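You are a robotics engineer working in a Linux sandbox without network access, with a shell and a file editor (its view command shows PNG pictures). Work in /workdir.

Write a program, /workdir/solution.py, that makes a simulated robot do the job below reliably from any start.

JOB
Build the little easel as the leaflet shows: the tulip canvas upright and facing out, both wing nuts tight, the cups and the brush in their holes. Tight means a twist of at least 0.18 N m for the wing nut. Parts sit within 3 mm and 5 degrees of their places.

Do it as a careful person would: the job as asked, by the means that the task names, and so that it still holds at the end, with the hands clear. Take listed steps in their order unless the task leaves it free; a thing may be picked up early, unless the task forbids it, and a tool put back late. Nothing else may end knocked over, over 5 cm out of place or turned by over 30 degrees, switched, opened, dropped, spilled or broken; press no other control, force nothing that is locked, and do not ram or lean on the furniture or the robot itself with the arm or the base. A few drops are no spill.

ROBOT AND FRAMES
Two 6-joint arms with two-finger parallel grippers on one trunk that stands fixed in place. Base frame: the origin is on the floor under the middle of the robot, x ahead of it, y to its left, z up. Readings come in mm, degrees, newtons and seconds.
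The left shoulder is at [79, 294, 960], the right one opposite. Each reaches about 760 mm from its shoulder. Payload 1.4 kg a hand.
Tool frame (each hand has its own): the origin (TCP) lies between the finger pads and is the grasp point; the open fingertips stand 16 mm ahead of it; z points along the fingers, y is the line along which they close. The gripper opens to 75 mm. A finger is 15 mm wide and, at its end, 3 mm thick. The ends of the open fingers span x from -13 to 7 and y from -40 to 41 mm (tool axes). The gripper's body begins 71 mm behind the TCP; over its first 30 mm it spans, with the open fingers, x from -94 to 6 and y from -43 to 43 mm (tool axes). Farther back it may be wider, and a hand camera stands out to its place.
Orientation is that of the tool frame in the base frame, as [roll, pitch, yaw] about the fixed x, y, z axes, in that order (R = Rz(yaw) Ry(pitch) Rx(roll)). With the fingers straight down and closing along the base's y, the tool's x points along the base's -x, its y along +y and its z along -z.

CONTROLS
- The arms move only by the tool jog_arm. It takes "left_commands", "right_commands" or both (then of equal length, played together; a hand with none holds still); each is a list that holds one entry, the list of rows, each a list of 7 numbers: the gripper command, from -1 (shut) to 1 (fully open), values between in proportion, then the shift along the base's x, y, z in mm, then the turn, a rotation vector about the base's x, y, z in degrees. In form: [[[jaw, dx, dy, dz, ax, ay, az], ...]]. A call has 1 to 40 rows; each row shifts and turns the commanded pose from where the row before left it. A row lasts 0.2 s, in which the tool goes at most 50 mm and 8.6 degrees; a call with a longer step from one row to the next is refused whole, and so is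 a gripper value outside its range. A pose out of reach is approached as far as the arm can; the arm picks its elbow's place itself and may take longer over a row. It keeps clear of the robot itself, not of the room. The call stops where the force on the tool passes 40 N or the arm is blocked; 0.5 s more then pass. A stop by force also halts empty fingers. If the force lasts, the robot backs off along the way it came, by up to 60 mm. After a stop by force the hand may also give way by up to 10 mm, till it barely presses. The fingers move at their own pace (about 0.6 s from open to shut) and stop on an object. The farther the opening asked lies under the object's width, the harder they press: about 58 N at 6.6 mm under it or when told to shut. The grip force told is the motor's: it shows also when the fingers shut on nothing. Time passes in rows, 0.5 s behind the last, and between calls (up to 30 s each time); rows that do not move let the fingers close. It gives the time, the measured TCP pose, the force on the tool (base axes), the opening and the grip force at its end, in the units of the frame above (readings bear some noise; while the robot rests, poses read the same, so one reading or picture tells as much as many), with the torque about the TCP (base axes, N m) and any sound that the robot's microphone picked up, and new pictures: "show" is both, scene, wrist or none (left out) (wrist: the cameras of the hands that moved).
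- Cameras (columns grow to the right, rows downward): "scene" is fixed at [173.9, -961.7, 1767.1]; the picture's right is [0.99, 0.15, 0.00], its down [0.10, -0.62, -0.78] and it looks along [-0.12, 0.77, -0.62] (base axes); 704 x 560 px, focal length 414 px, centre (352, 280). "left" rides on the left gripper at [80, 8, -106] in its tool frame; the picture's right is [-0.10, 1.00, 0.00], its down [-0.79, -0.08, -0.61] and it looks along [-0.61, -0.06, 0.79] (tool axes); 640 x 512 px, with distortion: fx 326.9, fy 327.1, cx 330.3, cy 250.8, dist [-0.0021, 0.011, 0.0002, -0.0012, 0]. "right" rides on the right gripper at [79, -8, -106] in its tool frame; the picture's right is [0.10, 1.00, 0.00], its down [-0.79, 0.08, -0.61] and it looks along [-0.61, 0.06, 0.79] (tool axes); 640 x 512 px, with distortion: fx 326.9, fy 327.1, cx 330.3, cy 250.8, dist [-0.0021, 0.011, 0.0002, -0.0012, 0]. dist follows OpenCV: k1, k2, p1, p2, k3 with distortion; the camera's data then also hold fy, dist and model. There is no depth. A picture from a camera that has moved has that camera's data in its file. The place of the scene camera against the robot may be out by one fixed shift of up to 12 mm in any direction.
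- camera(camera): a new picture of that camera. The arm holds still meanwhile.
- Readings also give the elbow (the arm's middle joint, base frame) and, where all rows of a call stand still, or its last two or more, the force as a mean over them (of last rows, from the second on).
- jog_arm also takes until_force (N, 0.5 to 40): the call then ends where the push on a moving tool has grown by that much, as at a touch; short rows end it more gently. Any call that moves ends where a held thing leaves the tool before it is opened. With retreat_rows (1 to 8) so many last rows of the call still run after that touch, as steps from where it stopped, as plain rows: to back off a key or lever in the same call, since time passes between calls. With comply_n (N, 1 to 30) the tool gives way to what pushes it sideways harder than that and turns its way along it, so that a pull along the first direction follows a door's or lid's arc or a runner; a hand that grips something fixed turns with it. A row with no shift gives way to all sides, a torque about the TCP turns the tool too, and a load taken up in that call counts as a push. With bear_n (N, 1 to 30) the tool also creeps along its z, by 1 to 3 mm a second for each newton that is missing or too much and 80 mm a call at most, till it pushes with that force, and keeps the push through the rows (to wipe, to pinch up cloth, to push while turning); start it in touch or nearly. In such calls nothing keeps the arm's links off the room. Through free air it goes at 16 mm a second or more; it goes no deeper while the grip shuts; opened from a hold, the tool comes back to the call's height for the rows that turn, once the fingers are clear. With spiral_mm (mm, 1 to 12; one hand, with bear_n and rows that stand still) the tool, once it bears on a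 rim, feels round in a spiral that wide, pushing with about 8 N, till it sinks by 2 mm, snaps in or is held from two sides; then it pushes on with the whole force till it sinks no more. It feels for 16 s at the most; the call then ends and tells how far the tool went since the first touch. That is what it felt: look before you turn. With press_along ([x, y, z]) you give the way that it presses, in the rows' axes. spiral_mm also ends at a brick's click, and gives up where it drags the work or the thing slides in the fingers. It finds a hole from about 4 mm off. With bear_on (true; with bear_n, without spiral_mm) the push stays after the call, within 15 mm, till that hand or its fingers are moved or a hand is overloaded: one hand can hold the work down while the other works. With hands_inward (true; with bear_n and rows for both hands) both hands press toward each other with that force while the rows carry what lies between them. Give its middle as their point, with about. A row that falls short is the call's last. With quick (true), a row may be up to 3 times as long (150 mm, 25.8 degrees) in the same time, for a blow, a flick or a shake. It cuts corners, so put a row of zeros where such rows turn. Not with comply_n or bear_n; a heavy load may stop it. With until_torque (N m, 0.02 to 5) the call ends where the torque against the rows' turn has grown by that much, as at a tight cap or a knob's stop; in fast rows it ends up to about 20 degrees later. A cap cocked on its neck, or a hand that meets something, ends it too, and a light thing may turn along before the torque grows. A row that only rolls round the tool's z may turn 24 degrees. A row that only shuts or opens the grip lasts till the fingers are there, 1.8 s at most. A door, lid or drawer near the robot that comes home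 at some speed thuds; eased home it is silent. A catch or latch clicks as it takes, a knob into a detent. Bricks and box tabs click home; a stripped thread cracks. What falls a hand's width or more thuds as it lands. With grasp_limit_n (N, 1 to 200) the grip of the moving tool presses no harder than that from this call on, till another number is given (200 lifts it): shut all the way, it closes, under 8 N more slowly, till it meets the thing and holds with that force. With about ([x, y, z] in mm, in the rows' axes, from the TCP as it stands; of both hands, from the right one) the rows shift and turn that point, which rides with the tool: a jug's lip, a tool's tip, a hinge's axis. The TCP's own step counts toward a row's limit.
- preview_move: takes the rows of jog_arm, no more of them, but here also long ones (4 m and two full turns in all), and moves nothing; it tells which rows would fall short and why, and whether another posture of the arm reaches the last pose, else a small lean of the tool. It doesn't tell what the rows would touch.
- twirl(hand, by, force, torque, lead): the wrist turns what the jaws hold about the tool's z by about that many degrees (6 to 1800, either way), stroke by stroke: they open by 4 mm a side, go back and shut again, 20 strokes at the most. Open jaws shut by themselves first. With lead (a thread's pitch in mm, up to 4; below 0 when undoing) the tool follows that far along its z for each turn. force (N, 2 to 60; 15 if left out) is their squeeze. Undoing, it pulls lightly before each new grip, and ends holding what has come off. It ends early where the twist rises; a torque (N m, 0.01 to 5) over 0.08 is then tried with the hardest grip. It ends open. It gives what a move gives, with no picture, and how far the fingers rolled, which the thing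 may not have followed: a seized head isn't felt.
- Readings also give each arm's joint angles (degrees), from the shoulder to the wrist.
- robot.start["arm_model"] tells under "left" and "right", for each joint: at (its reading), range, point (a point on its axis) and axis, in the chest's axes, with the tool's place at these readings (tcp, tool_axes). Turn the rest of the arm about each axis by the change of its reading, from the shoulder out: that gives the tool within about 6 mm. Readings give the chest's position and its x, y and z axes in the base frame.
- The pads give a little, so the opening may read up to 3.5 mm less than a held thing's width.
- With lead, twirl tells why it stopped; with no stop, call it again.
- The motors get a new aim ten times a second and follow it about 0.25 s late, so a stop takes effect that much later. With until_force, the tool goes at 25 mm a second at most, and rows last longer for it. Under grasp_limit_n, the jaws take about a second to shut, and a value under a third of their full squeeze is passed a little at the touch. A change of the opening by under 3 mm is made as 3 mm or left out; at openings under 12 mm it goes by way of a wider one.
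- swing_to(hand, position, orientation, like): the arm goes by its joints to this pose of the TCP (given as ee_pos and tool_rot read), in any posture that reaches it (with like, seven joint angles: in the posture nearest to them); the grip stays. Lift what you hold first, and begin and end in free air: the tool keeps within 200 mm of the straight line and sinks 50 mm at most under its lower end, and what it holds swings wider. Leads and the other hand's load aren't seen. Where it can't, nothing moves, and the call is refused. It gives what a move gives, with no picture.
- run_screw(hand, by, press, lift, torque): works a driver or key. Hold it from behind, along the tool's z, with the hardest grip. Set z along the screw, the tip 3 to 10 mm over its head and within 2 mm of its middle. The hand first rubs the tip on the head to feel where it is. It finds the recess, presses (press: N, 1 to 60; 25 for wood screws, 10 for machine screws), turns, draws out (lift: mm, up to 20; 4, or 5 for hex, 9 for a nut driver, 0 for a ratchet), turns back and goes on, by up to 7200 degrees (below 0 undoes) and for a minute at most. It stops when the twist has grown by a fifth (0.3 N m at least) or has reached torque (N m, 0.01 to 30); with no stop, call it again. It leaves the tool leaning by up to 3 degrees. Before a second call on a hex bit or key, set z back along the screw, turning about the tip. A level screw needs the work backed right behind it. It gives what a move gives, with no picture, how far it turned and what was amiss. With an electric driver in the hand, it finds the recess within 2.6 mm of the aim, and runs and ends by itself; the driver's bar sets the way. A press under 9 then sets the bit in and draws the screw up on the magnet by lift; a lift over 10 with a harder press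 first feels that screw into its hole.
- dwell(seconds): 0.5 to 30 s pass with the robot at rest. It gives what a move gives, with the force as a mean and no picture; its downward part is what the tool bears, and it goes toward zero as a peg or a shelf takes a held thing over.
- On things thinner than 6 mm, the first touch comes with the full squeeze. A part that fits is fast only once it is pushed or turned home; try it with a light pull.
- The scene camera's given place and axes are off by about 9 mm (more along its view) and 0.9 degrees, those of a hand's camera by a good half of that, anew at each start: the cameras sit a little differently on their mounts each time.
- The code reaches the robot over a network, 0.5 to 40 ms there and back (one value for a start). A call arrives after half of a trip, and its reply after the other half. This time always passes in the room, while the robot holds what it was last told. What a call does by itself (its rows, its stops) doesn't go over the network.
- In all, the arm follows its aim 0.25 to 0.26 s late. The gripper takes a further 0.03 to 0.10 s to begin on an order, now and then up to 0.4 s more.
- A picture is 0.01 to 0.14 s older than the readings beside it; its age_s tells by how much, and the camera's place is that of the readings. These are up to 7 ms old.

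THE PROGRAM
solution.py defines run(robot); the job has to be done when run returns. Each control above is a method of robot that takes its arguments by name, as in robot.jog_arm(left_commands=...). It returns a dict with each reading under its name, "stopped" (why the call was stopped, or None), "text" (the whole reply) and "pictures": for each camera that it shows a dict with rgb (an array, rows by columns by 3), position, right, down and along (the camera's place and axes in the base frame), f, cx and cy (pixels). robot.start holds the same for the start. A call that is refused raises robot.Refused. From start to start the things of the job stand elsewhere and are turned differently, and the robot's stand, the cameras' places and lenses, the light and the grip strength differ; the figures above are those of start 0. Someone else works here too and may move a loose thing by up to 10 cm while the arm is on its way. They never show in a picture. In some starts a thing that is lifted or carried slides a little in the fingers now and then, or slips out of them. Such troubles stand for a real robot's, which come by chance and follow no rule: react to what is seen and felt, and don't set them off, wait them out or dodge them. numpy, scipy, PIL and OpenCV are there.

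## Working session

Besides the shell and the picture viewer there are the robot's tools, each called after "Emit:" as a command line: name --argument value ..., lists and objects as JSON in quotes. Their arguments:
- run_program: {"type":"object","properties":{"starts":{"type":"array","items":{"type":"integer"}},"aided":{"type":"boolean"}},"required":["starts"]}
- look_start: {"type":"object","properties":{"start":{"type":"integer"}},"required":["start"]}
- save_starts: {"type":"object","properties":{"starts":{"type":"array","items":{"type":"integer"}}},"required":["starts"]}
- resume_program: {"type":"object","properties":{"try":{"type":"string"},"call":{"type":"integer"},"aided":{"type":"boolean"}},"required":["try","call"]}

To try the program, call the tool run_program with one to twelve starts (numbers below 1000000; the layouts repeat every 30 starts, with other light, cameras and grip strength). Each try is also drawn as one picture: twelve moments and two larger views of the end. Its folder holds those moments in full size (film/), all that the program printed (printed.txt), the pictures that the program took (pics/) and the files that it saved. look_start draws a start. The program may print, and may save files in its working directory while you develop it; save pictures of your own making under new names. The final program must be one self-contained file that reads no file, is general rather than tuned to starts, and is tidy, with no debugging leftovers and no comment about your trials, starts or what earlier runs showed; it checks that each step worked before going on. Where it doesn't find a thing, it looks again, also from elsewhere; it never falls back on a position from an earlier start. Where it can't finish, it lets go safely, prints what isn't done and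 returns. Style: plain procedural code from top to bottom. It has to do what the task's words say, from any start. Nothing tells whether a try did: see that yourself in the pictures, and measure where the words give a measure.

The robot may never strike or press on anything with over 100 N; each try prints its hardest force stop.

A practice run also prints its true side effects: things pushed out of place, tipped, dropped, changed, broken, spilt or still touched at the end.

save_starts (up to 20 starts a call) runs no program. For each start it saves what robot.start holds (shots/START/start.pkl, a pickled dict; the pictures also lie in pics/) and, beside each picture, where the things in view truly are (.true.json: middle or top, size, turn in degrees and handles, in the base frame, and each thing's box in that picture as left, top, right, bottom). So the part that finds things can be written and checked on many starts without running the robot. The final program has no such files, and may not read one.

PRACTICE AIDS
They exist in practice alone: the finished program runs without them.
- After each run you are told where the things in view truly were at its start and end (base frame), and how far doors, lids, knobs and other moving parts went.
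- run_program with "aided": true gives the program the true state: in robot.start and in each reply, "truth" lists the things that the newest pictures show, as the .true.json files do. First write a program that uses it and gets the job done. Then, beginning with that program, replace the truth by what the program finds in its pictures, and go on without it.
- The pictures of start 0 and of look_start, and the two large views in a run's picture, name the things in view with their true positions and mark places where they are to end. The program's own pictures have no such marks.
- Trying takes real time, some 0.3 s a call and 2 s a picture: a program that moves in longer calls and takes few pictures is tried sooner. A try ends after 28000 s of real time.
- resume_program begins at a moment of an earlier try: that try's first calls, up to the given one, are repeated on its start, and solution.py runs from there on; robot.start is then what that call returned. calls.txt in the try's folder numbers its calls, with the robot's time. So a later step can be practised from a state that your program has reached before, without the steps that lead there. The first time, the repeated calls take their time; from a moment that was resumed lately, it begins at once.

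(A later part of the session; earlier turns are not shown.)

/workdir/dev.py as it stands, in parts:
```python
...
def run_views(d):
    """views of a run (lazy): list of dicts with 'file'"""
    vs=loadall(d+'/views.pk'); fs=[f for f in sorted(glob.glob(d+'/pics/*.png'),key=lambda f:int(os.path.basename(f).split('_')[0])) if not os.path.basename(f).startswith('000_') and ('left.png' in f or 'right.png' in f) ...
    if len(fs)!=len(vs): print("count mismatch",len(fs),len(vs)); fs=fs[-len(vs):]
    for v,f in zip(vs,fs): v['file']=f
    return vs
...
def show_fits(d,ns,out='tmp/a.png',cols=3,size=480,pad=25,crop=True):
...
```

```bash
cd /workdir && sed -n 1,545p src/work.py
```

```text
# ---------------------------------------------------------------- going places

def load_of(hand):
    held = S['held']
    if held is None or held['hand'] != hand:
        return None
    balls = fill(held['model'])
    return np.column_stack([apply(held['pose'], balls[:, :3]), balls[:, 3]])


def travel(hand, T, width=None):
    """Takes the tool to T on a way that is free of all that is known, the slower the less room there is."""
    if hand in S['adrift']:
        anchor(hand)
    load, start, boxes = load_of(hand), angles(hand), obstacles(hand)
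    path = route(hand, start, solve_arm(hand, T)[0], width or opening(hand), boxes, load)
    if path is None:
        raise Trouble('no free way for the ' + hand + ' arm')
    q = finely([start] + path, 7)
    free = minimum_filter1d(clearance(hand, q, width or opening(hand), boxes, load), 13)
    rows = np.cumsum(1 / np.clip(free / 4, 2.5, 10)).astype(int)
    S['goal'][hand], S['lag'][hand] = T, np.zeros(6)
    aims = in_rows(hand, beyond(hand, q[np.diff(rows, append=-1) != 0]), (42, 7.5) if load is None else (30, 6))
    if len(aims) > 1:
        aims = np.concatenate([aims[:-1], between(aims[-2], aims[-1], 6)[[2, 4, 5]]])
    if not send(hand, aims, width) or hand not in S['adrift'] and norm(gap(tool(hand), T)[:3]) > 16:
        log('stopped off', gap(T, tool(hand)))
        anchor(hand)
        S['goal'][hand] = tool(hand)
        raise Trouble('the ' + hand + ' arm was stopped on its way')
    if hand in S['adrift']:
        anchor(hand)
        S['goal'][hand] = tool(hand)


def posture(hand, x, y, z, yaw, pitch):
    """A tool pose given for the left hand, mirrored for the right one."""
    return shift(x, SIDE[hand] * y, z) @ rz(SIDE[hand] * yaw) @ ry(-pitch) @ frame(R=DOWN)


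def park(hand):
    T = posture(hand, 250, 480, 1000, 30, 10)
    if norm(gap(tool(hand), T)[:3]) > 30:
        travel(hand, T, 75)


def effort(hand, poses, width, boxes, least=2.0):
    """How awkward it is to pass through poses (stations, candidates, 4, 4); infinite where it can't be done."""
    q, slack = solve_arm(hand, poses)
    slack = slack.min(0)
    cost = np.full(len(slack), np.inf)
    for some in np.array_split(np.nonzero(slack > 3)[0], len(slack) // 3000 + 1):
        if len(some):
            free, bulk = np.reshape(clearances(hand, q[:, some].reshape(-1, 6), width, boxes), (2, len(q), -1)).min(1).clip(1)
            cost[some] = np.where(free > least, 8 / (slack[some] - 1) + 5 / free + 20 / (bulk + 6) - 0.43, np.inf)
    return cost


# ---------------------------------------------------------------- looking closely

def firmness(pose, shifts, turns):
    """A prior in a model's own frame, from spreads along and about the axes that its pose is given in."""
    R = np.kron(np.eye(2), pose[:3, :3])
    return R.T @ np.diag(1 / np.square([*shifts, *turns])) @ R


def in_front(view, name):
    """The other things, as they might hide this one in the view."""
    others = [(thing['model'], inv(view['pose']) @ thing['pose']) for key, thing in S['things'].items() if key != name]
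    held, other = S['held'], OTHER[view['hand']]
    if held:
        others.append((held['model'], inv(view['pose']) @ tool(held['hand']) @ held['pose']))
    return others + [(PLATFORM, inv(view['pose'])), (bulky(round(opening(other)), other), inv(view['pose']) @ tool(other))]


def sight(view, name, reach=0, slack=4.0, rise=1.0):
    """Fits a thing that rests on the table to the view, near where it was last seen.

    The brush and the canvas may lean in their holders; they then count as standing straight where the fingers would take them.
    """
    thing, others = S['things'][name], in_front(view, name)

    def fitted(pose, tilt):
        prior = inv(view['pose']) @ pose
        start = best_shift(view, thing['model'], prior, reach, others) if reach else prior
        hold = firmness(pose, (slack, slack, rise), (tilt, tilt, slack))
        result = fit(view, thing['model'], start, hold, others, (6, 4, 2.5, 1.5, 1, 0.8) if reach else (2.5, 1.5, 1, 0.8), prior)
        return dict(result, pose=view['pose'] @ result['C'])

    result = fitted(thing['pose'], 0.3)
    if result['support'] < 0.75 and thing['kind'] in LEANS and thing['pose'][2, 2] > 0.9:
        best = max((fitted(thing['pose'] @ shift(z=z) @ frame(R=rot(lean)) @ shift(z=-z), 2) for lean in LEANS[name] for z in (0, 70)),
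                   key=lambda r: r['support'])
        if best['support'] > max(result['support'] + 0.12, 0.7):
            result = dict(best, pose=frame(apply(best['pose'], 70 * UP) - 70 * UP) @ rz(yaw_of(best['pose'])))
    log_fit(view, name, thing['model'], result, others, gap(thing['pose'], result['pose']))
    return result


LEANS = {'brush': apply(rz(np.arange(0, 360, 60)), (4.5, 0, 0)), 'canvas': np.outer((-10, -5, 5, 10), (1, 0, 0))}


def lookouts(hand, point, distance, boxes, count=500):
    """Tool poses, in free air and within reach, from which the hand's camera sees the point."""
    chance = S['chance']
    heading = np.degrees(np.arctan2(point[1] - 300 * SIDE[hand], point[0] - 60))
    turn = rz(heading + chance.uniform(-110, 110, count)) @ ry(chance.uniform(-60, 20, count)) @ rx(chance.uniform(-30, 30, count))
    poses = frame(point) @ turn @ frame(R=DOWN) @ shift(0.37 * distance - 80, 0, 106 - 0.93 * distance)
    return poses[np.isfinite(effort(hand, poses[None], 75, boxes, 25)) & (poses[:, 2, 3] > TABLE + 80)]


def look_at(hand, name, distance):
    """A view of the thing from about that distance, from where most of it is in sight."""
    thing = S['things'][name]
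    poses = lookouts(hand, thing['pose'][:3, 3], distance, obstacles(hand))[:8]
    views = [dict(S['blank'][hand], pose=T @ S['mount'][hand]) for T in poses]
    shown = [len(contour(view, thing['model'], inv(view['pose']) @ thing['pose'], in_front(view, name))[0]) for view in views]
    if shown:
        travel(hand, poses[np.argmax(shown)], 75)
    return look(hand)


def study_base(hand, count):
    """Looks at the base from postures unlike those before, which teaches the arm's errors."""
    for _ in range(count):
        poses = lookouts(hand, S['things']['base']['pose'][:3, 3], 250, obstacles(hand))
        if len(poses) == 0:
            return
        before = np.array([np.zeros(6)] + [s['q'] for s in S['sights'] if s['hand'] == hand])
        travel(hand, poses[norm(solve_arm(hand, poses)[0][:, None] - before).min(1).argmax()], 75)
        view = look(hand)
        result = fit(view, BASE, best_shift(view, BASE, inv(view['pose']) @ S['marks'][-1], 25), [15, 15, 15, 4, 4, 4],
                     in_front(view, 'base'), (6, 4, 2.5, 1.5, 1, 0.8))
        log_fit(view, 'study', BASE, result, (), gap(S['marks'][-1], view['pose'] @ result['C']))
        if result['support'] > 0.75 and result['count'] > 100:
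            note_sight(view, result, len(S['marks']) - 1)
            calibrate()
            S['things']['base']['pose'] = S['marks'][-1]
        elif result['support'] < 0.5 and result['count'] > 100:
            S['doubts'].add('base')
            raise Trouble('the base is not where it was')


# ---------------------------------------------------------------- choosing a grip

def grip_poses(kind):
    return np.array([grip['pose'] for grip in KINDS[kind]['grips']])


def wide(kind, askew=0.0):
    """The opening with which the fingers come down on a part, when turned askew to it by so many degrees."""
    a, width = np.radians(abs(askew)), KINDS[kind]['grips'][0]['width']
    return width + 16 + 150 * a if kind == 'canvas' else (width + 24 * np.sin(a)) / np.cos(a) + 16 - 8 * (a > 0)


def way_up(kind, T, askew):
    """The shift from the grip to where the tool hovers; it slants for a canvas tilted in its slot, and by the robot's platform."""
    across = T[..., :3, 1]
    if kind == 'canvas' and askew:
        return 30 * unit(UP - across * across[..., 2:])
    away = ([1, 0, 0] - across * across[..., :1]) * [1, 1, 0]
    return HOVER * unit(UP + away * np.clip((215 - T[..., 0, 3:]) / 50, 0, 1))


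def both_hands(function, *arguments):
    return [np.array(part) for part in zip(*[function(hand, *arguments) for hand in SIDE])]


def distrust(hand, T):
    """The extra cost of tool poses like those that have failed in this step."""
    return sum(3 * np.exp(-norm((T - move['T']) * [3, 3, 3, 0.02]).sum(-1)) for move in S['failed'] if move['hand'] == hand)


def pick_costs(hand, kind, poses, boxes, askew=0.0):
    """For each pose of a part and each grip: the least cost of taking it so, and the tool's pose for that.

    A part that is gripped askew turns into line as the fingers shut: the canvas tilts in its slot, all else turns on the table.
    """
    G, same = grip_poses(kind), KINDS[kind]['same']
    T = poses[:, None, None] @ same[:, None] @ G
    pivots = frame(apply(T, PAD[:3, 3])) if kind != 'canvas' else poses[:, None, None] @ shift(z=6.5) @ ry(90)
    T = pivots @ rz(askew) @ inv(pivots) @ T
    cost = np.full(T.shape[:3], np.inf)
    some = (T[..., 2, 2] < -0.3) & (np.abs(T[..., 2, 1]) < 0.22) & (wide(kind, askew) <= 75)
    lifts = frame(np.array([0, 0.45, 1])[:, None, None] * way_up(kind, T[some], askew))
    cost[some] = effort(hand, lifts @ T[some], wide(kind, askew), boxes)
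    if kind == 'washer':
        cost[some] += effort(hand, T[some][None], 20, boxes, 1.5) / 2 + 10 * (apply(T[some], (0, 0, 16))[:, 2] < TABLE + 1.5)
    cost += distrust(hand, T)
    best = cost.argmin(1)
    index = np.arange(len(poses))[:, None], best, np.arange(len(G))
    return cost[index], T[index]


def place_costs(hand, step, things):
    """For each grip: the least cost of putting the part in its place with it, and the part's goal in the base for that."""
    kind = step['kind']
    G, width = grip_poses(kind), KINDS[kind]['grips'][0]['width']
    goals = step['goal'] @ (spins(rz, 15) if kind == 'nut' else KINDS[kind]['same'])
    stations = [frame(step['out'] * height) for height in np.linspace(5 * (kind in ('washer', 'nut')), step['lead'], 4)]
    stations += [frame(step['hover'])]
    T = (things['base']['pose'] @ np.array(stations))[:, None, None] @ goals[:, None] @ G
    boxes = scenery(things) + [(np.eye(4), np.array(ROBOT[0][0]) - 15, np.array(ROBOT[0][1]) + 15)]
    cost = effort(hand, T.reshape(len(stations), -1, 4, 4), min(width + 8, 75), boxes, 1.2).reshape(T.shape[1:3]) + distrust(hand, T[0])
    after = both_hands(pinch_costs if kind == 'peg' else wrench_costs, step, things, 3)[0].min() / 2 if kind in ('peg', 'nut') else 0
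    return cost.min(0) + own_costs(kind) + after, goals[cost.argmin(0)]


def grip_costs(kind, boxes):
    """The grips' own costs; infinite for those in which the hand would meet these boxes of the part."""
    balls = np.vstack([hand_balls(round(wide(kind))), [87, 0, -115, 24]])
    free = room(apply(grip_poses(kind), balls[:, :3]), balls[:, 3], boxes)
    return np.array([grip['cost'] for grip in KINDS[kind]['grips']]) + np.where(free > 2, 0, np.inf)


@functools.lru_cache(20)
def own_costs(kind):
    return grip_costs(kind, boxes_of(KINDS[kind]['model'], np.eye(4)))


@functools.lru_cache(20)
def built(count):
    """The easel after so many steps."""
    return joined((BASE, np.eye(4)), *[(KINDS[step['kind']]['model'], step['goal']) for step in STEPS[:count]])


def easel(pose):
    """The base with all that has been fitted to it; it is recognised by its own edges alone."""
    return {'kind': 'base', 'model': dict(BASE, solids=built(S['done'] + bool(S['riding']))['solids']), 'pose': pose}


def scene_at(site, step):
    """The easel at the site as it will be before the step, with all that will still be in its holder then."""
    count = [other is step for other in STEPS].index(True)
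    gone = [other['kind'] for other in STEPS[:count + 1]]
    things = {name: thing for name, thing in S['things'].items() if thing['kind'] in HOLDERS + STORED and thing['kind'] not in gone}
    return dict(things, base={'model': built(count), 'pose': site})


def last_step(kind):
    return [step for step in STEPS if step['kind'] in kind][-1]


def free_spots(kind, boxes, count=160):
    """Poses in which such a part could rest on the table with room about it."""
    model = KINDS[kind]['model']
    balls, chance = fill(model, 30), np.random.default_rng(S['done'] + len(S['failed']))
    x, y, yaw = chance.uniform([240, -560, 0], [520, 560, 360], (4000, 3)).T
    poses = shift(x, y, TABLE) @ rz(yaw) @ centred(model, KINDS[kind]['rest'])
    centres = apply(poses, balls[:, :3])
    free = room(centres, balls[:, 3], boxes, 35) * on_table(centres, 35).all(1)
    order = np.argsort(-free, kind='stable')[:count]
    return poses[order[free[order] > 5]]


def next_move(name, step, things, keep_off=()):
    """The cheapest next move of the part among these things: into the easel, or to a spot from which it gets there.

    Without a step the part is only put by for later, clear of the boxes keep_off.
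    """
    kind, pose, boxes = S['things'][name]['kind'], S['things'][name]['pose'][None], scenery(things)

    def move(cost, T, askew=0.0, **target):
        side, grip = np.unravel_index(cost.argmin(), cost.shape)
        return dict(name=name, cost=cost.min(), hand=list(SIDE)[side], grip=KINDS[kind]['grips'][grip], T=T[side, 0, grip], askew=askew,
                    **{key: value[side, grip] for key, value in target.items()})

    take, T = both_hands(pick_costs, kind, pose, boxes)
    finish, goals, tipped = take[:, 0] + np.inf, T[:, 0], kind == 'tipped cup'
    if not tipped:
        finish, goals = both_hands(place_costs, step or last_step(kind), things if step else scene_at(S['site'], last_step(kind)))
    moves = [move(take[:, 0] + finish + (0 if step else np.inf), T, goal=goals)]
    if moves[0]['cost'] < 5 or np.isinf(finish).all() and not tipped:
        return moves[0]
    later = boxes + boxes_of(built(len(STEPS)), S['site'])
    pegs_due = any(other['kind'] == 'peg' for other in STEPS[S['done']:])
    taken = later + list(keep_off) + [(inv(S['site']), *box) for box in ELBOW_ROOM[:1 + pegs_due]]
    spots = np.concatenate([free_spots(way, taken) for way in [kind, 'cup'][:1 + tipped]])
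    if len(spots) == 0:
        return moves[0]
    at_spot, tools = both_hands(pick_costs, kind, spots, later)
    for _ in range(3):
        to_go = np.where(tipped & (spots[:, 2, 2] > 0.9), 0, (at_spot + finish[:, None]).min((0, 2)))
        onward = at_spot + own_costs(kind) + to_go[:, None] + (8 if kind in STORED else 3)
        finish = np.minimum(finish, onward.min(1))
    spot = np.take_along_axis(tools, onward.argmin(1)[:, None, :, None, None], 1)[:, 0] @ inv(grip_poses(kind))
    moves.append(move(take[:, 0] + onward.min(1), T, spot=spot))
    for askew in np.outer(KINDS[kind].get('askew', (8, 16, 25, 35)), (1, -1)).ravel():
        if min(m['cost'] for m in moves) > 9 + abs(askew) / 8 + 5 * (kind in STORED):
            take, T = both_hands(pick_costs, kind, pose, boxes, askew)
            extra = abs(askew) / 2 if kind == 'canvas' else 2 + abs(askew) / 8
            moves.append(move(take[:, 0] + onward.min(1) + extra, T, askew, spot=spot))
    return min(moves, key=lambda m: m['cost'])


def neighbours(points, *but):
    """The parts that can be put aside, each after its distance from the points, the nearest first."""
    return sorted((norm(apply(thing['pose'], thing['model']['points'])[:, None] - points).min(), name)
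                  for name, thing in without(*but).items() if thing['kind'] not in ('base', 'washer', 'brush') + HOLDERS)


def plan_move(name, step, keep_off=(), waiting=()):
    """The part's next move or, if other parts are in its way, the next move of one of these."""
    move, things = next_move(name, step, without(name), keep_off), S['things']
    if move['cost'] < 20 or len(waiting) > 1:
        return move
    near = [things[name]['pose'][:3, 3]] + [apply(S['site'], spot) for spot in ((0, -110, 0), (-170, 30, 0), (170, 30, 0)) if step]
    blockers = [other for _, other in neighbours(near, name, *waiting)[:6]]
    easier = next_move(name, step, without(name, *blockers), keep_off)
    if not easier['cost'] + 12 < move['cost']:
        return move
    for other in blockers[::-1]:
        fewer = [blocker for blocker in blockers if blocker != other]
        trial = next_move(name, step, without(name, *fewer), keep_off) if fewer else move
        if trial['cost'] < easier['cost'] + 8:
            blockers, easier = fewer, trial
    keep_off = list(keep_off) + arm_boxes(easier['hand'], solve_arm(easier['hand'], easier['T'])[0])
    firsts = [plan_move(other, None, keep_off, (*waiting, name)) for other in blockers]
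    moves = [dict(first, cost=first['cost'] + easier['cost'] + 8 * (len(blockers) - 1)) for first in firsts]
    return min(moves + [move], key=lambda option: option['cost'])


def fingers_behind(hand, point, ahead, top, boxes, count):
    """Poses in which the shut fingers, just over the table, would first touch a part up to that high at the point.

    Gives them with the way up from there and the height of the touch. Where room is scarce, more are drawn round the roomiest.
    """
    balls, heading = hand_balls(0), np.degrees(np.arctan2(point[1] - 300 * SIDE[hand], point[0] - 60))
    leans = S['chance'].uniform([-140, -64, -62, 5], [140, 40, 62, top + 5], (count, 4))
    for spread in (5, 3, 2, 0):
        turns = rz(heading + leans[:, 0]) @ ry(leans[:, 1]) @ rx(leans[:, 2]) @ frame(R=DOWN)
        at = apply(turns, balls[:, :3])
        height = at[..., 2] - (at[..., 2] - balls[:, 3]).min(1, keepdims=True) + 1.5
        first = np.arange(len(at)), np.where(height < leans[:, 3:], at @ ahead + balls[:, 3], -np.inf).argmax(1)
        T = frame(point * [1, 1, 0] + (TABLE + height[first])[:, None] * UP - at[first] - balls[first[1], 3:] * ahead) @ turns
        up = 12 * UP - 20 * T[:, :3, 2]
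        q, slack = solve_arm(hand, frame([up, 0 * up]) @ T)
        slack -= 360 * (balls[(height - balls[:, 3]).argmin(1), 3] > 3)
        some = np.argsort(-slack.min(0))[:max((slack.min(0) > 0).sum(), 1)]
        ease = np.minimum(slack[:, some], clearance(hand, q[:, some].reshape(-1, 6), 0, boxes).reshape(2, -1)).min(0)
        if (ease > 5).sum() > 8 or ease.max() < -4 * spread:
            break
        leans = np.tile(leans[some[np.argsort(-ease)[:10]]], (25, 1))
        leans[10:, :3] += S['chance'].normal(0, spread, leans[10:, :3].shape)
    some = some[ease > 2]
    return T[some], up[some], height[first][some]


def pushes(kind, pose, boxes, tries):
    """The pushes that a part can be given, square to a side: at the middle they shift it, near one end they turn it about the other."""
    model, found = KINDS[kind]['model'], []
    middle, own = apply(pose, KINDS[kind]['middle']) * [1, 1, 0] + (TABLE + 4) * UP, boxes_of(model, pose)
    balls, size, core = fill(model, 12), np.ptp(bounds(model)), [(T, low + 1.5, high - 1.5) for T, low, high in own]
    centres, gone = apply(pose, balls[:, :3]), np.arange(0, min(1.3 * size + 10, 110), 18)
    for turn, end in itertools.product(range(0, 360, 90 if size > 60 else 30), (0, -1, 1)):
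        ahead, across = rz(yaw_of(pose @ inv(KINDS[kind]['rest'])) + turn)[:3, :2].T
        length = np.ptp(centres @ across)
        if end and length < 60:
            continue
        ray = middle + 0.3 * end * length * across - np.arange(150.0)[:, None] * ahead
        start = ray[np.nonzero(room(ray[:, None], np.zeros(1), own) < 6)[0].max()]
        pivot = middle - (0.45 * end * length or 1e5) * across
        motions = frame(pivot) @ rz(-np.degrees(gone / ((start - pivot) @ across))) @ frame(-pivot)
        free = room(apply(motions, centres), balls[:, 3], boxes)
        count = np.cumprod((free > np.minimum(free[0] - 1 + gone / 6, 5)) & on_table(apply(motions, centres), -20).all(1)).sum()
        path = apply(motions, start) - start + 6 * ahead
        far = norm(np.abs(apply(motions, middle)[:, :2]) - [60, 300]).clip(480)
        toil = 3 + gone / 60 + (far - far[0]).clip(0) / 3
        for hand in list(SIDE) * int(count > 1):
            T, up, height = fingers_behind(hand, start, ahead, centres[:, 2].max() + 5 - TABLE, boxes + core, tries)
            if len(T) == 0:
                continue
            cost = effort(hand, frame([up, 0 * up]) @ T, 0, boxes, 4) + height / 8
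            cost += effort(hand, frame([up, up / 2, 0 * up]) @ T, 0, own, 2.5) / 4
            some, worst = np.argsort(cost)[:40], 0
            for k in range(1, count):
                worst = np.maximum(worst, effort(hand, (frame(path[k]) @ T[some])[None], 0, boxes, 4))
                best = (cost[some] + worst).argmin()
                found.append(dict(cost=cost[some[best]] + worst[best] + toil[k], hand=hand, T=T[some[best]], askew=0.0,
                                  up=up[some[best]], path=path[:k + 1], motion=motions[k], pose=motions[k] @ pose))
    return [push for push in found if np.isfinite(push['cost'])]


def plan_push(name):
    """The first of up to three pushes that bring a part to where it can be gripped, or None."""
    kind, boxes = S['things'][name]['kind'], scenery(without(name))
    plans = [dict(name=name, pose=S['things'][name]['pose'], cost=0)]
    for _ in range(3):
        plans = [{**push, **plan, 'pose': push['pose'], 'cost': plan['cost'] + push['cost']}
                 for plan in plans for push in pushes(kind, plan['pose'], boxes, max(14000 // len(plans) ** 2, 500))]
        if not plans:
            break
        poses = np.array([plan['pose'] for plan in plans])
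        cost = np.min([(both_hands(pick_costs, kind, poses, boxes, askew)[0] + own_costs(kind)).min((0, 2)) + abs(askew) / 5
                       for askew in (0, -16, 16)], 0) * 2 + [plan['cost'] for plan in plans]
        if np.isfinite(cost.min()):
            return plans[cost.argmin()]
        plans = [plans[k] for k in np.random.default_rng(0).permutation(len(plans))[:20]]
    return None


def make_room(name, keep_off):
    """The move of a neighbour that leaves no room for a push, or None."""
    points = apply(S['things'][name]['pose'], S['things'][name]['model']['points'])
    keep_off = list(keep_off) + [(np.eye(4), points.min(0) - 130, points.max(0) + 130)]
    moves = (next_move(other, None, without(other), keep_off) for distance, other in neighbours(points, name) if distance < 130)
    return next((move for move in moves if np.isfinite(move['cost'])), None)


def any_move(names, step, keep_off=()):
    """The cheapest next move of one of these parts; failing that, a push for a part that is hard to grip where it lies."""
    move = min((plan_move(name, step, keep_off) for name in names), key=lambda move: move['cost'])
    for name in dict.fromkeys([*names, move['name']]) if move['cost'] > 40 else ():
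        kind, pose = S['things'][name]['kind'], S['things'][name]['pose']
        take = both_hands(pick_costs, kind, pose[None], scenery(without(name)))[0] + own_costs(kind)
        if kind not in STORED + ('cup',) and take.min() > 8:
            first = plan_push(name) or np.isinf(move['cost']) and make_room(name, keep_off)
            if first:
                return first
    return move


HOLDERS = ('rack', 'stand', 'leaflet')
STORED = ('canvas', 'washer', 'brush')
# What the hands need free round the easel: before it, and at its sides till the pegs are in.
ELBOW_ROOM = np.array([[(-130, -230, 12), (130, 0, 200)], [(-215, -70, -8), (215, 130, 200)]])
HOVER = 45.0


# ---------------------------------------------------------------- taking and putting

def retreat(hand, distance=HOVER):
    """Draws the hand straight back to where it has most room."""
    T, boxes = tool(hand), obstacles(hand)
    ways = unit([UP, UP - T[:3, 2], -T[:3, 2], -T[:3, 2] * [1, 1, 0.2]])
    q, slack = solve_arm(hand, frame(ways * np.linspace(0.15, 1, 6)[:, None, None] * distance) @ T)
    free = clearance(hand, q.reshape(-1, 6), opening(hand), boxes, load_of(hand)).reshape(6, -1)
    score = np.minimum(free.min(0), 3) * 10 + free[-1] + 10 * np.minimum(slack.min(0), 0)
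    S['goal'][hand] = T
    glide(hand, frame(ways[score.argmax()] * distance) @ T, 8)


def close_look(move, up, width):
    """Hovers over the part, and gives the move's tool pose anew for where the part is seen to be."""
    hand, name, thing = move['hand'], move['name'], S['things'][move['name']]
    park(OTHER[hand])
    roomy = clearance(hand, solve_arm(hand, frame([0.7 * up, up]) @ move['T'])[0], 75, obstacles(hand)).min() > 8
    S['failed'].append(move)
    travel(hand, frame(up) @ move['T'], 75 if roomy else width)
    view = tinted(look(hand))
    result = sight(view, name, 21)
    if result['support'] < 0.7 and 'hunted' in thing:
        higher = sight(view, name, 36, 4, 7)
        result = higher if higher['support'] > max(result['support'] + 0.2, 0.65) else result
    if result['count'] < 25:
        result = sight(tinted(look_at(hand, name, 170)), name, 21)
        travel(hand, frame(up) @ move['T'], width)
    if result['support'] < (0.7 if np.ptp(bounds(thing['model'])) > 60 else 0.55) - 0.15 * ('hunted' in thing):
        S['doubts'].add(name)
        raise Trouble('the ' + name + ' is not where it was')
    S['failed'].pop()
    before, slid = thing['pose'], gap(thing['pose'], result['pose'])
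    thing['pose'] = nudged(before, slid[[0, 1, 5]])
    return shift(z=slid[2]) @ thing['pose'] @ inv(before) @ move['T']


def push(move):
    """Sets the shut fingers down behind the part and pushes it over the table."""
    hand, name, path, up = (move[key] for key in ('hand', 'name', 'path', 'up'))
    T, thing, ahead = close_look(move, up, 0), S['things'][name], unit(path[-1] - path[-2])
    glide(hand, frame(up) @ T, width=0)
    settle(hand, T, (0, 0, 16), 1.2, tries=3, step=6)
    drive(hand, frame(path) @ T, ahead * KINDS[thing['kind']]['weight'] / 2, pace=(5, 3))
    log('pushed along', path[-1], gap(T, tool(hand)))
    S['doubts'].add(name)
    S['failed'].append(move)
    glide(hand, frame(-7 * ahead) @ S['goal'][hand], 4)
    thing['pose'] = move['motion'] @ thing['pose']
    retreat(hand, 30)


def grasp(move):
    """Takes hold of a part as planned, after a close look at it. Gives the way up from there."""
    hand, name, grip, askew = (move[key] for key in ('hand', 'name', 'grip', 'askew'))
    thing = S['things'][name]
    kind, up = KINDS[thing['kind']], way_up(thing['kind'], move['T'], askew)
    T = close_look(move, up, wide(thing['kind'], askew))
    S['failed'].append(move)
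    glide(hand, frame(up * 0.6) @ T, width=wide(thing['kind'], askew))
    settle(hand, frame(6 * unit(up)) @ T, PAD[:3, 3], 1.2, tries=3)
    settle(hand, T, PAD[:3, 3], 0.8, tries=3)
    if grip['dip']:
        glide(hand, shift(z=-grip['dip']) @ T, 1.5)
    set_grip(hand, 0, 2, grasp_limit_n=kind.get('force', 200))
    log('gripped', name, opening(hand), S['now'][hand + '_gripper_force'], off_by(hand, T, PAD[:3, 3]))
    if not grip['width'] - 4.5 < opening(hand) < (wide(thing['kind'], askew) - 4 if askew else grip['width'] + 2 + 3 * (name == 'base')):
        set_grip(hand, wide(thing['kind'], askew))
        S['doubts'].add(name)
        raise Trouble('the fingers missed the ' + name)
    S['failed'].pop()
    pose = inv(grip['pose'])
    slid = gap(pose @ frame(kind['middle']), inv(tool(hand)) @ T @ pose @ frame(kind['middle'])) * [1, 0, 1, 0, 1, 0]
    pose = frame(apply(pose, kind['middle']) + slid[:3], rot(slid[3:]) @ pose[:3, :3]) @ inv(frame(kind['middle']))
    S['held'] = dict(S['things'].pop(name), name=name, hand=hand, pose=pose, taken=pose, weight=kind['weight'],
                     width=min(opening(hand), grip['width'] - 2), source=thing['pose'])
    return up


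def pick(move):
    hand, up = move['hand'], grasp(move)
    if move['askew']:
        relax(hand)
    load, lifts = load_of(hand), frame(np.array([[0.3], [0.5], [0.75], [1]]) * up) @ S['goal'][hand]
    free = room(apply(lifts, load[:, :3]), load[:, 3], scenery({})) > 4
    glide(hand, lifts[max(np.cumprod(free).sum() - 1, 0)], 8)
    log('lifted', gap(S['goal'][hand], tool(hand)))


def let_go(hand):
    held, S['held'] = S['held'], None
    drive(hand, [S['goal'][hand]] * 3, width=min(opening(hand) + 10, 75))
    return held


def put_down(hand, pose):
    """Sets the held part down on the table at pose; if it meets something early for the second time, it is left there."""
    held = S['held']
    T = pose @ inv(held['pose'])
    travel(hand, shift(z=HOVER) @ T)
    try:
        settle(hand, shift(z=6) @ T, PAD[:3, 3], 1.5, tries=2)
        glide(hand, shift(z=-1) @ T, 3)
    except Trouble:
        if S['held'] is None or 'balked' not in held:
            held['balked'] = True
            raise
        S['doubts'].add(held['name'])
    let_go(hand)
    S['things'][held['name']] = new_thing(held['kind'], pose)
    retreat(hand)


def easel_parts(step):
```

```bash
cd /workdir && sed -n 1070,1080p runs/051_start264/log.txt | cut -c1-200; sed -n 1097,1103p runs/051_start264/log.txt | cut -c1-200; grep -n "peg" runs/051_start264/printed.txt | head; cat dev.py | head -80
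```

```text
[200]   fit mate n 138 sup 0.95 [-0.91  1.68  0.37 -0.16 -0.16  0.1 ]
[200]   fit placed upright 1 n 187 sup 0.82 [-0.16  0.34  0.07 -0.12  0.08 -0.72]
[200] placed upright 1 left 0.95 187 0.82 [-0.16  0.34  0.07] 0.34
[200]   TRUTH easel upright [54.51 35.76 82.  ] yaw -180.0 tilt 0 [748.0, 949.0]
[200]   TRUTH easel upright [-54.53  35.94  82.  ] yaw -180.0 tilt 0 [748.0, 949.0]
[200] === MOVE peg 2 left 13.33 0.0 [413.32 202.89]
[203]   fit peg 2 n 0 sup 0.0 [-0. -0.  0.  0.  0. -0.]
[204]   fit peg 2 n 0 sup 0.0 [-0. -0.  0.  0.  0. -0.]
[205] TROUBLE the peg 2 is not where it was 
[208]   fit peg 2 n 161 sup 0.94 [ 1.72  0.28 -1.09  0.04  0.04 -1.55]
[208]   fit peg 2 n 161 sup 0.94 [ 0.   -0.01 -1.09  0.04  0.05 -0.04]
[208] locate peg 2 [0.94 1.26] [0.94 0.6 ] [0.71 0.91] [0.37 1.26]
[208] === MOVE peg 2 left 15.75 0.0 [438.64 223.98]
[210]   fit peg 2 n 0 sup 0.0 [-0. -0.  0. -0.  0.  0.]
[210]   fit peg 2 n 0 sup 0.0 [-0. -0.  0. -0.  0.  0.]
[211]   fit peg 2 n 0 sup 0.0 [-0. -0.  0. -0.  0.  0.]
[212] TROUBLE the peg 2 is not where it was 
[215]   fit peg 2 n 160 sup 0.83 [ 0.02 -1.08 -1.98  0.11 -0.07  1.12]
1:Stopped because the peg 2 is not where it was - still to be fitted: peg, ledge, canvas, clamp, crossbar, washer, washer, nut, nut, cup, cup, brush
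import sys,os,glob
os.chdir('/workdir')
for f in ('kin','vis','models','parts','ctl','plan','find'):
    if os.path.exists(f'src/{f}.py'): exec(compile(open(f'src/{f}.py').read(),f'src/{f}.py','exec'))
from tools_m import *
np.set_printoptions(precision=2,suppress=True,linewidth=180)
def campose(p): return frame(p['position'],Rotation.from_matrix(np.array([p['right'],p['down'],p['along']]).T).as_matrix())
def draw(view,items,scale=3,crop=None,pad=15,flip=True):
    im=view['rgb'][:,:,::-1].astype(np.uint8); uvs=[]
    for model,C,*o in items:
        pts,_=contour(view,model,C,*o); uvs.append(project(view,apply(C,pts)))
    if crop is None:
        a=np.vstack(uvs); crop=(max(0,int(a[:,0].min()-pad)),max(0,int(a[:,1].min()-pad)),int(a[:,0].max()+pad),int(a[:,1].max()+pad))
    im=im[crop[1]:crop[3],crop[0]:crop[2]]
    if scale>50: scale=scale/max(im.shape[:2])
    im=cv2.resize(im,None,fx=scale,fy=scale,interpolation=cv2.INTER_CUBIC)
    for k,uv in enumerate(uvs):
        for u,v in (uv-crop[:2]+0.5)*scale-0.5: cv2.circle(im,(int(u*8),int(v*8)),8,((255,255,0),(255,0,255),(0,255,0),(0,0,255))[k%4],-1,cv2.LINE_AA,3)
    return np.ascontiguousarray(im[::-1,::-1]) if flip else im
def rectify(view,C,x0,x1,y0,y1,z,s=6,grid=10):
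    g=np.stack(np.meshgrid(x0+(np.arange((x1-x0)*s))/s,y1-np.arange((y1-y0)*s)/s,[z]),-1)[:,:,0]
    im=sample(view['rgb'],project(view,apply(C,g)))[:,:,::-1].astype(np.uint8).copy(); ov=im.copy()
    for x in range(int(np.ceil(x0/grid))*grid,x1,grid):
        cv2.line(ov,((x-x0)*s,0),((x-x0)*s,9999),(255,255,255),1); cv2.putText(im,str(x),((x-x0)*s+1,10),0,0.35,(255,255,0),1)
    for y in range(int(np.ceil(y0/grid))*grid,y1,grid):
        cv2.line(ov,(0,(y1-y)*s),(9999,(y1-y)*s),(255,255,255),1); cv2.putText(im,str(y),(0,(y1-y)*s-1),0,0.35,(255,255,0),1)
    return cv2.addWeighted(im,0.75,ov,0.25,0)
import json
def run_views(d):
    """views of a run (lazy): list of dicts with 'file'"""
    vs=loadall(d+'/views.pk'); fs=[f for f in sorted(glob.glob(d+'/pics/*.png'),key=lambda f:int(os.path.basename(f).split('_')[0])) if not os.path.basename(f).startswith('000_') and ('left.png' in f or 'right.png' in f)]
    if len(fs)!=len(vs): print("count mismatch",len(fs),len(vs)); fs=fs[-len(vs):]
    for v,f in zip(vs,fs): v['file']=f
    return vs
def full(v):
    w=make_view({'rgb':cv2.imread(v['file'])[:,:,::-1],'f':v['fx'],'fy':v['fy'],'cx':v['cx'],'cy':v['cy'],'dist':v['dist']}); w.update(v)
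    w['blocked']=cover(w,gripper(round(v['opening'])),inv(v['mount']),3); return w
def rd(r,h): return frame(r[h+'_ee_pos'],Rotation.from_euler('xyz',r[h+'_tool_rot'],degrees=True).as_matrix())
def log(*a): pass
def truth_pose(t):
    c=np.array(t['centre'],float); n=t['name']; T=shift(*c)@rz(t['yaw'])
    return T
def calibrated(d,verbose=False):
    """survey views of a run, calibrated against the base (found by truth)"""
    vs=[full(v) for v in run_views(d)]
    S.clear(); S.update(sights=[],errors={h:ARM_USUAL.copy() for h in SIDE},mount={})
    for v in vs: S['mount'][v['hand']]=v['mount']
    tr={}
    for v in vs:
        for t in v['truth'] or []: tr[(t['name'],tuple(t['centre']))]=t
    b=[t for t in tr.values() if t['name']=='easel base'][0]
    S['marks']=[truth_pose(b)@shift(z=13)]
    vs=[v for v in vs if v['opening']>70]
    for rnd in range(2):
        S['sights']=[]
        for v in vs:
            v['pose']=camera_pose(v['hand'],v['q']); C=inv(v['pose'])@S['marks'][0]
            if rnd==0: C=best_shift(v,BASE,C,45)
            r=fit(v,BASE,C,[30,30,30,8,8,8],widths=(8,6,4,2.5,1.5,1,.8))
            if verbose: print(v['n'],r['count'],round(r['support'],2))
            if r['support']>.75 and r['count']>100: note_sight(v,r,0)
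        calibrate()
    for v in vs: v['pose']=camera_pose(v['hand'],v['q'])
    return vs,list(tr.values())
def show_fits(d,ns,out='tmp/a.png',cols=3,size=480,pad=25,crop=True):
    fs=loadall(d+'/fits.pk'); vs={v['n']:v for v in run_views(d)}; ims=[]
    for n in ns:
        im=cv2.imread(vs[n]['file']); own=[f for f in fs if f['n']==n]
        a=np.vstack([f['uv'] for f in own]+[np.zeros((0,2))])
        c=(max(0,int(a[:,0].min()-pad)),max(0,int(a[:,1].min()-pad)),int(a[:,0].max()+pad),int(a[:,1].max()+pad)) if len(a) and crop else (0,0,640,512)
        im=im[c[1]:c[3],c[0]:c[2]]; sc=size/max(im.shape[:2]); im=cv2.resize(im,None,fx=sc,fy=sc,interpolation=cv2.INTER_CUBIC)
        for k,f in enumerate(own):
            for u,v in (f['uv']-c[:2]+0.5)*sc-0.5: cv2.circle(im,(int(u*8),int(v*8)),6,((255,255,0),(255,0,255),(0,255,0),(0,0,255))[k%4],-1,cv2.LINE_AA,3)
        im=np.ascontiguousarray(im[::-1,::-1]); cv2.putText(im,'%d %s'%(n,vs[n]['hand'][0]),(3,14),0,0.5,(0,255,255),1); ims.append(im)
    montage(ims,out,cols)

def zoom(d,ns,out,name='washer',r=55,cols=4,size=400,dots=True):
    fs=loadall(d+'/fits.pk'); vs={v['n']:v for v in run_views(d)}; ims=[]
    for n in ns:
        if n not in vs: continue
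```

```bash
cd /workdir && export OMP_NUM_THREADS=1 && cat > tmp/t210.py <<'E'
exec(open('dev.py').read())
d='runs/051_start264'
vs={v['n']:v for v in run_views(d)}
print([n for n in vs if 200<=n<=216])
show_fits(d,[203,204,208,210,211,215],'tmp/a.png',3,520,25,False)
for n in (203,204,208):
    print(n,vs[n]['hand'],vs[n]['pose'][:3,3],[ (t['name'],t['centre']) for t in vs[n]['truth'] if 'peg' in t['name']])
E
python tmp/t210.py; sed -n 200,210p runs/051_start264/calls.txt | cut -c1-150
```

```text
[200, 203, 204, 208, 210, 211, 215]
203 left [479.09  63.18 858.11] []
204 left [479.09  63.18 858.11] []
208 left [619.82 212.87 950.41] [('ledge peg', [621.0, 71.0, 747.0])]
200 421.1 s camera
201 427.6 s jog_arm
202 435.8 s jog_arm
203 435.8 s camera
204 435.9 s camera
205 437.1 s jog_arm
206 438.4 s jog_arm
207 443.4 s jog_arm
208 443.4 s camera
209 451.1 s jog_arm
210 451.1 s camera
```

View /workdir/tmp/a.png

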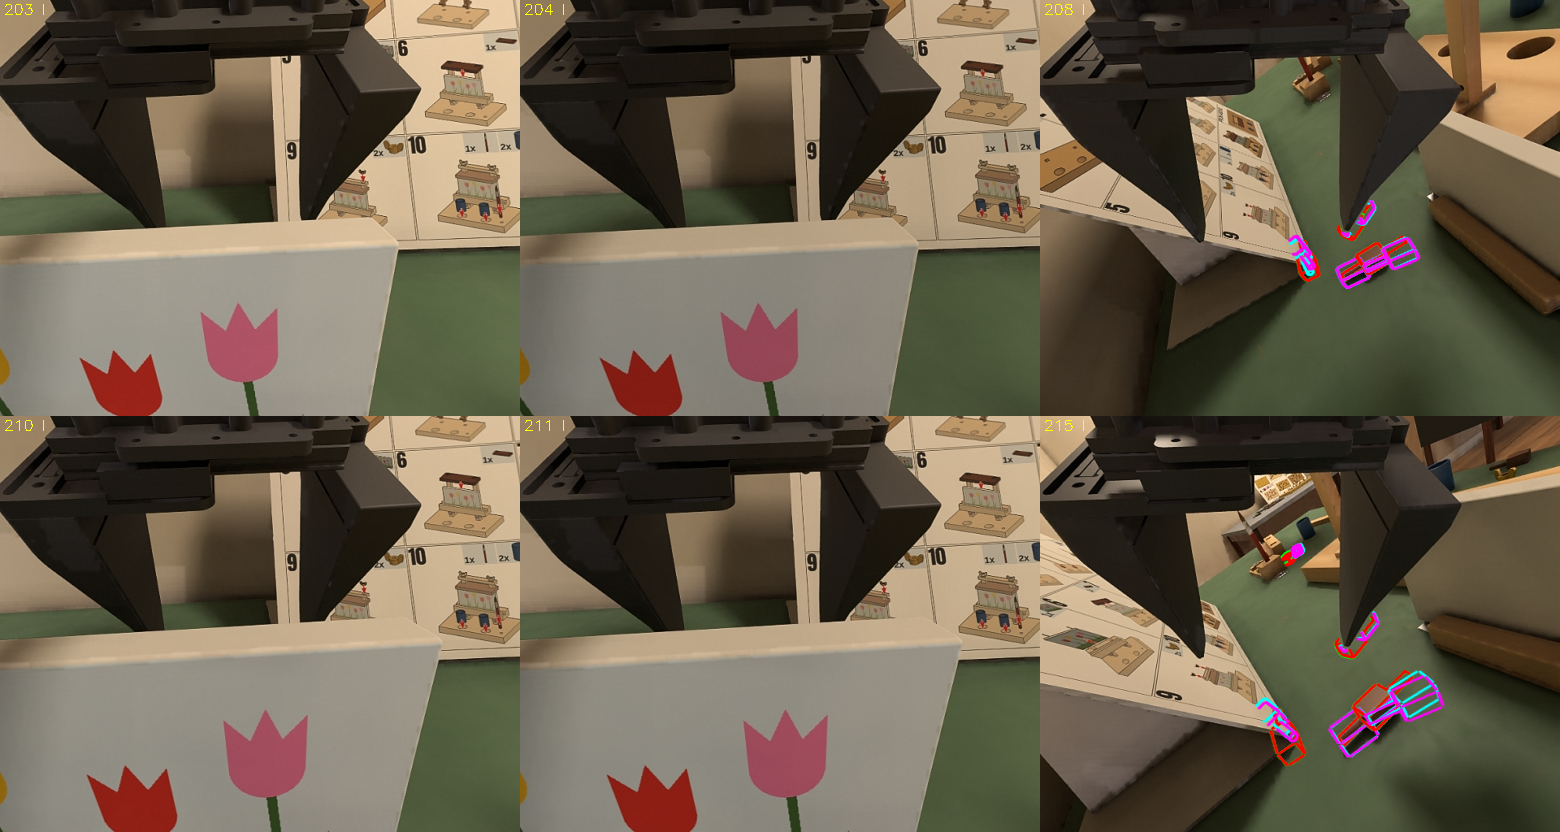

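```bash
cd /workdir && grep -n "look_at(\|lookouts(" src/work.py src/job.py src/find.py; cat tmp/t171.py; ls runs/051_start264/*.pk | tr '\n' ' '
```

```text
src/work.py:105:def lookouts(hand, point, distance, boxes, count=500):
src/work.py:114:def look_at(hand, name, distance):
src/work.py:117:    poses = lookouts(hand, thing['pose'][:3, 3], distance, obstacles(hand))[:8]
src/work.py:128:        poses = lookouts(hand, S['things']['base']['pose'][:3, 3], 250, obstacles(hand))
src/work.py:458:        result = sight(tinted(look_at(hand, name, 170)), name, 21)
src/work.py:599:    options = np.concatenate([lookouts(hand, point, distance, boxes)[:25] for distance in (200, 250, 310)])
src/work.py:942:        view = look(hands[turn]) if turn < 2 else look_at(hands[turn], name, 160 + 20 * turn)
src/find.py:178:            for T in lookouts(hand, point, distance, scenery(S['things']) + S['keep_off'])[:5]:
import sys
exec(open('/workdir/sim.py').read().split("if __name__")[0])
resume(sys.argv[1]); t0=time.time()
log0=log
def log(*a):
    if a[0]=='sites': print(round(time.time()-t0),S['done'],len(a)-1,sorted([x for x in a[1:] if 'inf' not in x],key=lambda s:float(s.split(':')[1]))[:6],flush=True)
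    else: log0(*a)
try:
    while S['done']<len(STEPS): finish_step()
except Trouble as e: OUT.append('FAILED %s'%e)
print(S['site'][:2,3].round(),round(float(yaw_of(S['site']))),' '.join(OUT),'%.0fs'%(time.time()-t0))
runs/051_start264/calls.pk runs/051_start264/fits.pk runs/051_start264/state_105.pk runs/051_start264/state_106.pk runs/051_start264/state_109.pk runs/051_start264/state_129.pk runs/051_start264/state_145.pk runs/051_start264/state_158.pk runs/051_start264/state_171.pk runs/051_start264/state_172.pk runs/051_start264/state_186.pk runs/051_start264/state_199.pk runs/051_start264/state_200.pk runs/051_start264/state_205.pk runs/051_start264/state_206.pk runs/051_start264/state_208.pk runs/051_start264/state_212.pk runs/051_start264/state_213.pk runs/051_start264/state_215.pk runs/051_start264/state_236.pk runs/051_start264/state_238.pk runs/051_start264/state_253.pk runs/051_start264/state_273.pk runs/051_start264/state_290.pk runs/051_start264/state_295.pk runs/051_start264/state_296.pk runs/051_start264/state_298.pk runs/051_start264/state_302.pk runs/051_start264/state_303.pk runs/051_start264/state_305.pk runs/051_start264/state_309.pk runs/051_start264/state_310.pk runs/051_start264/state_312.pk runs/051_start264/state_316.pk runs/051_start264/state_317.pk runs/051_start264/state_319.pk runs/051_start264/state_323.pk runs/051_start264/state_324.pk runs/051_start264/state_326.pk runs/051_start264/state_330.pk runs/051_start264/state_331.pk runs/051_start264/state_333.pk runs/051_start264/state_337.pk runs/051_start264/state_338.pk runs/051_start264/state_340.pk runs/051_start264/state_344.pk runs/051_start264/state_345.pk runs/051_start264/state_347.pk runs/051_start264/state_351.pk runs/051_start264/state_352.pk runs/051_start264/state_354.pk runs/051_start264/state_44.pk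 runs/051_start264/state_61.pk runs/051_start264/state_77.pk runs/051_start264/state_94.pk runs/051_start264/views.pk 
```

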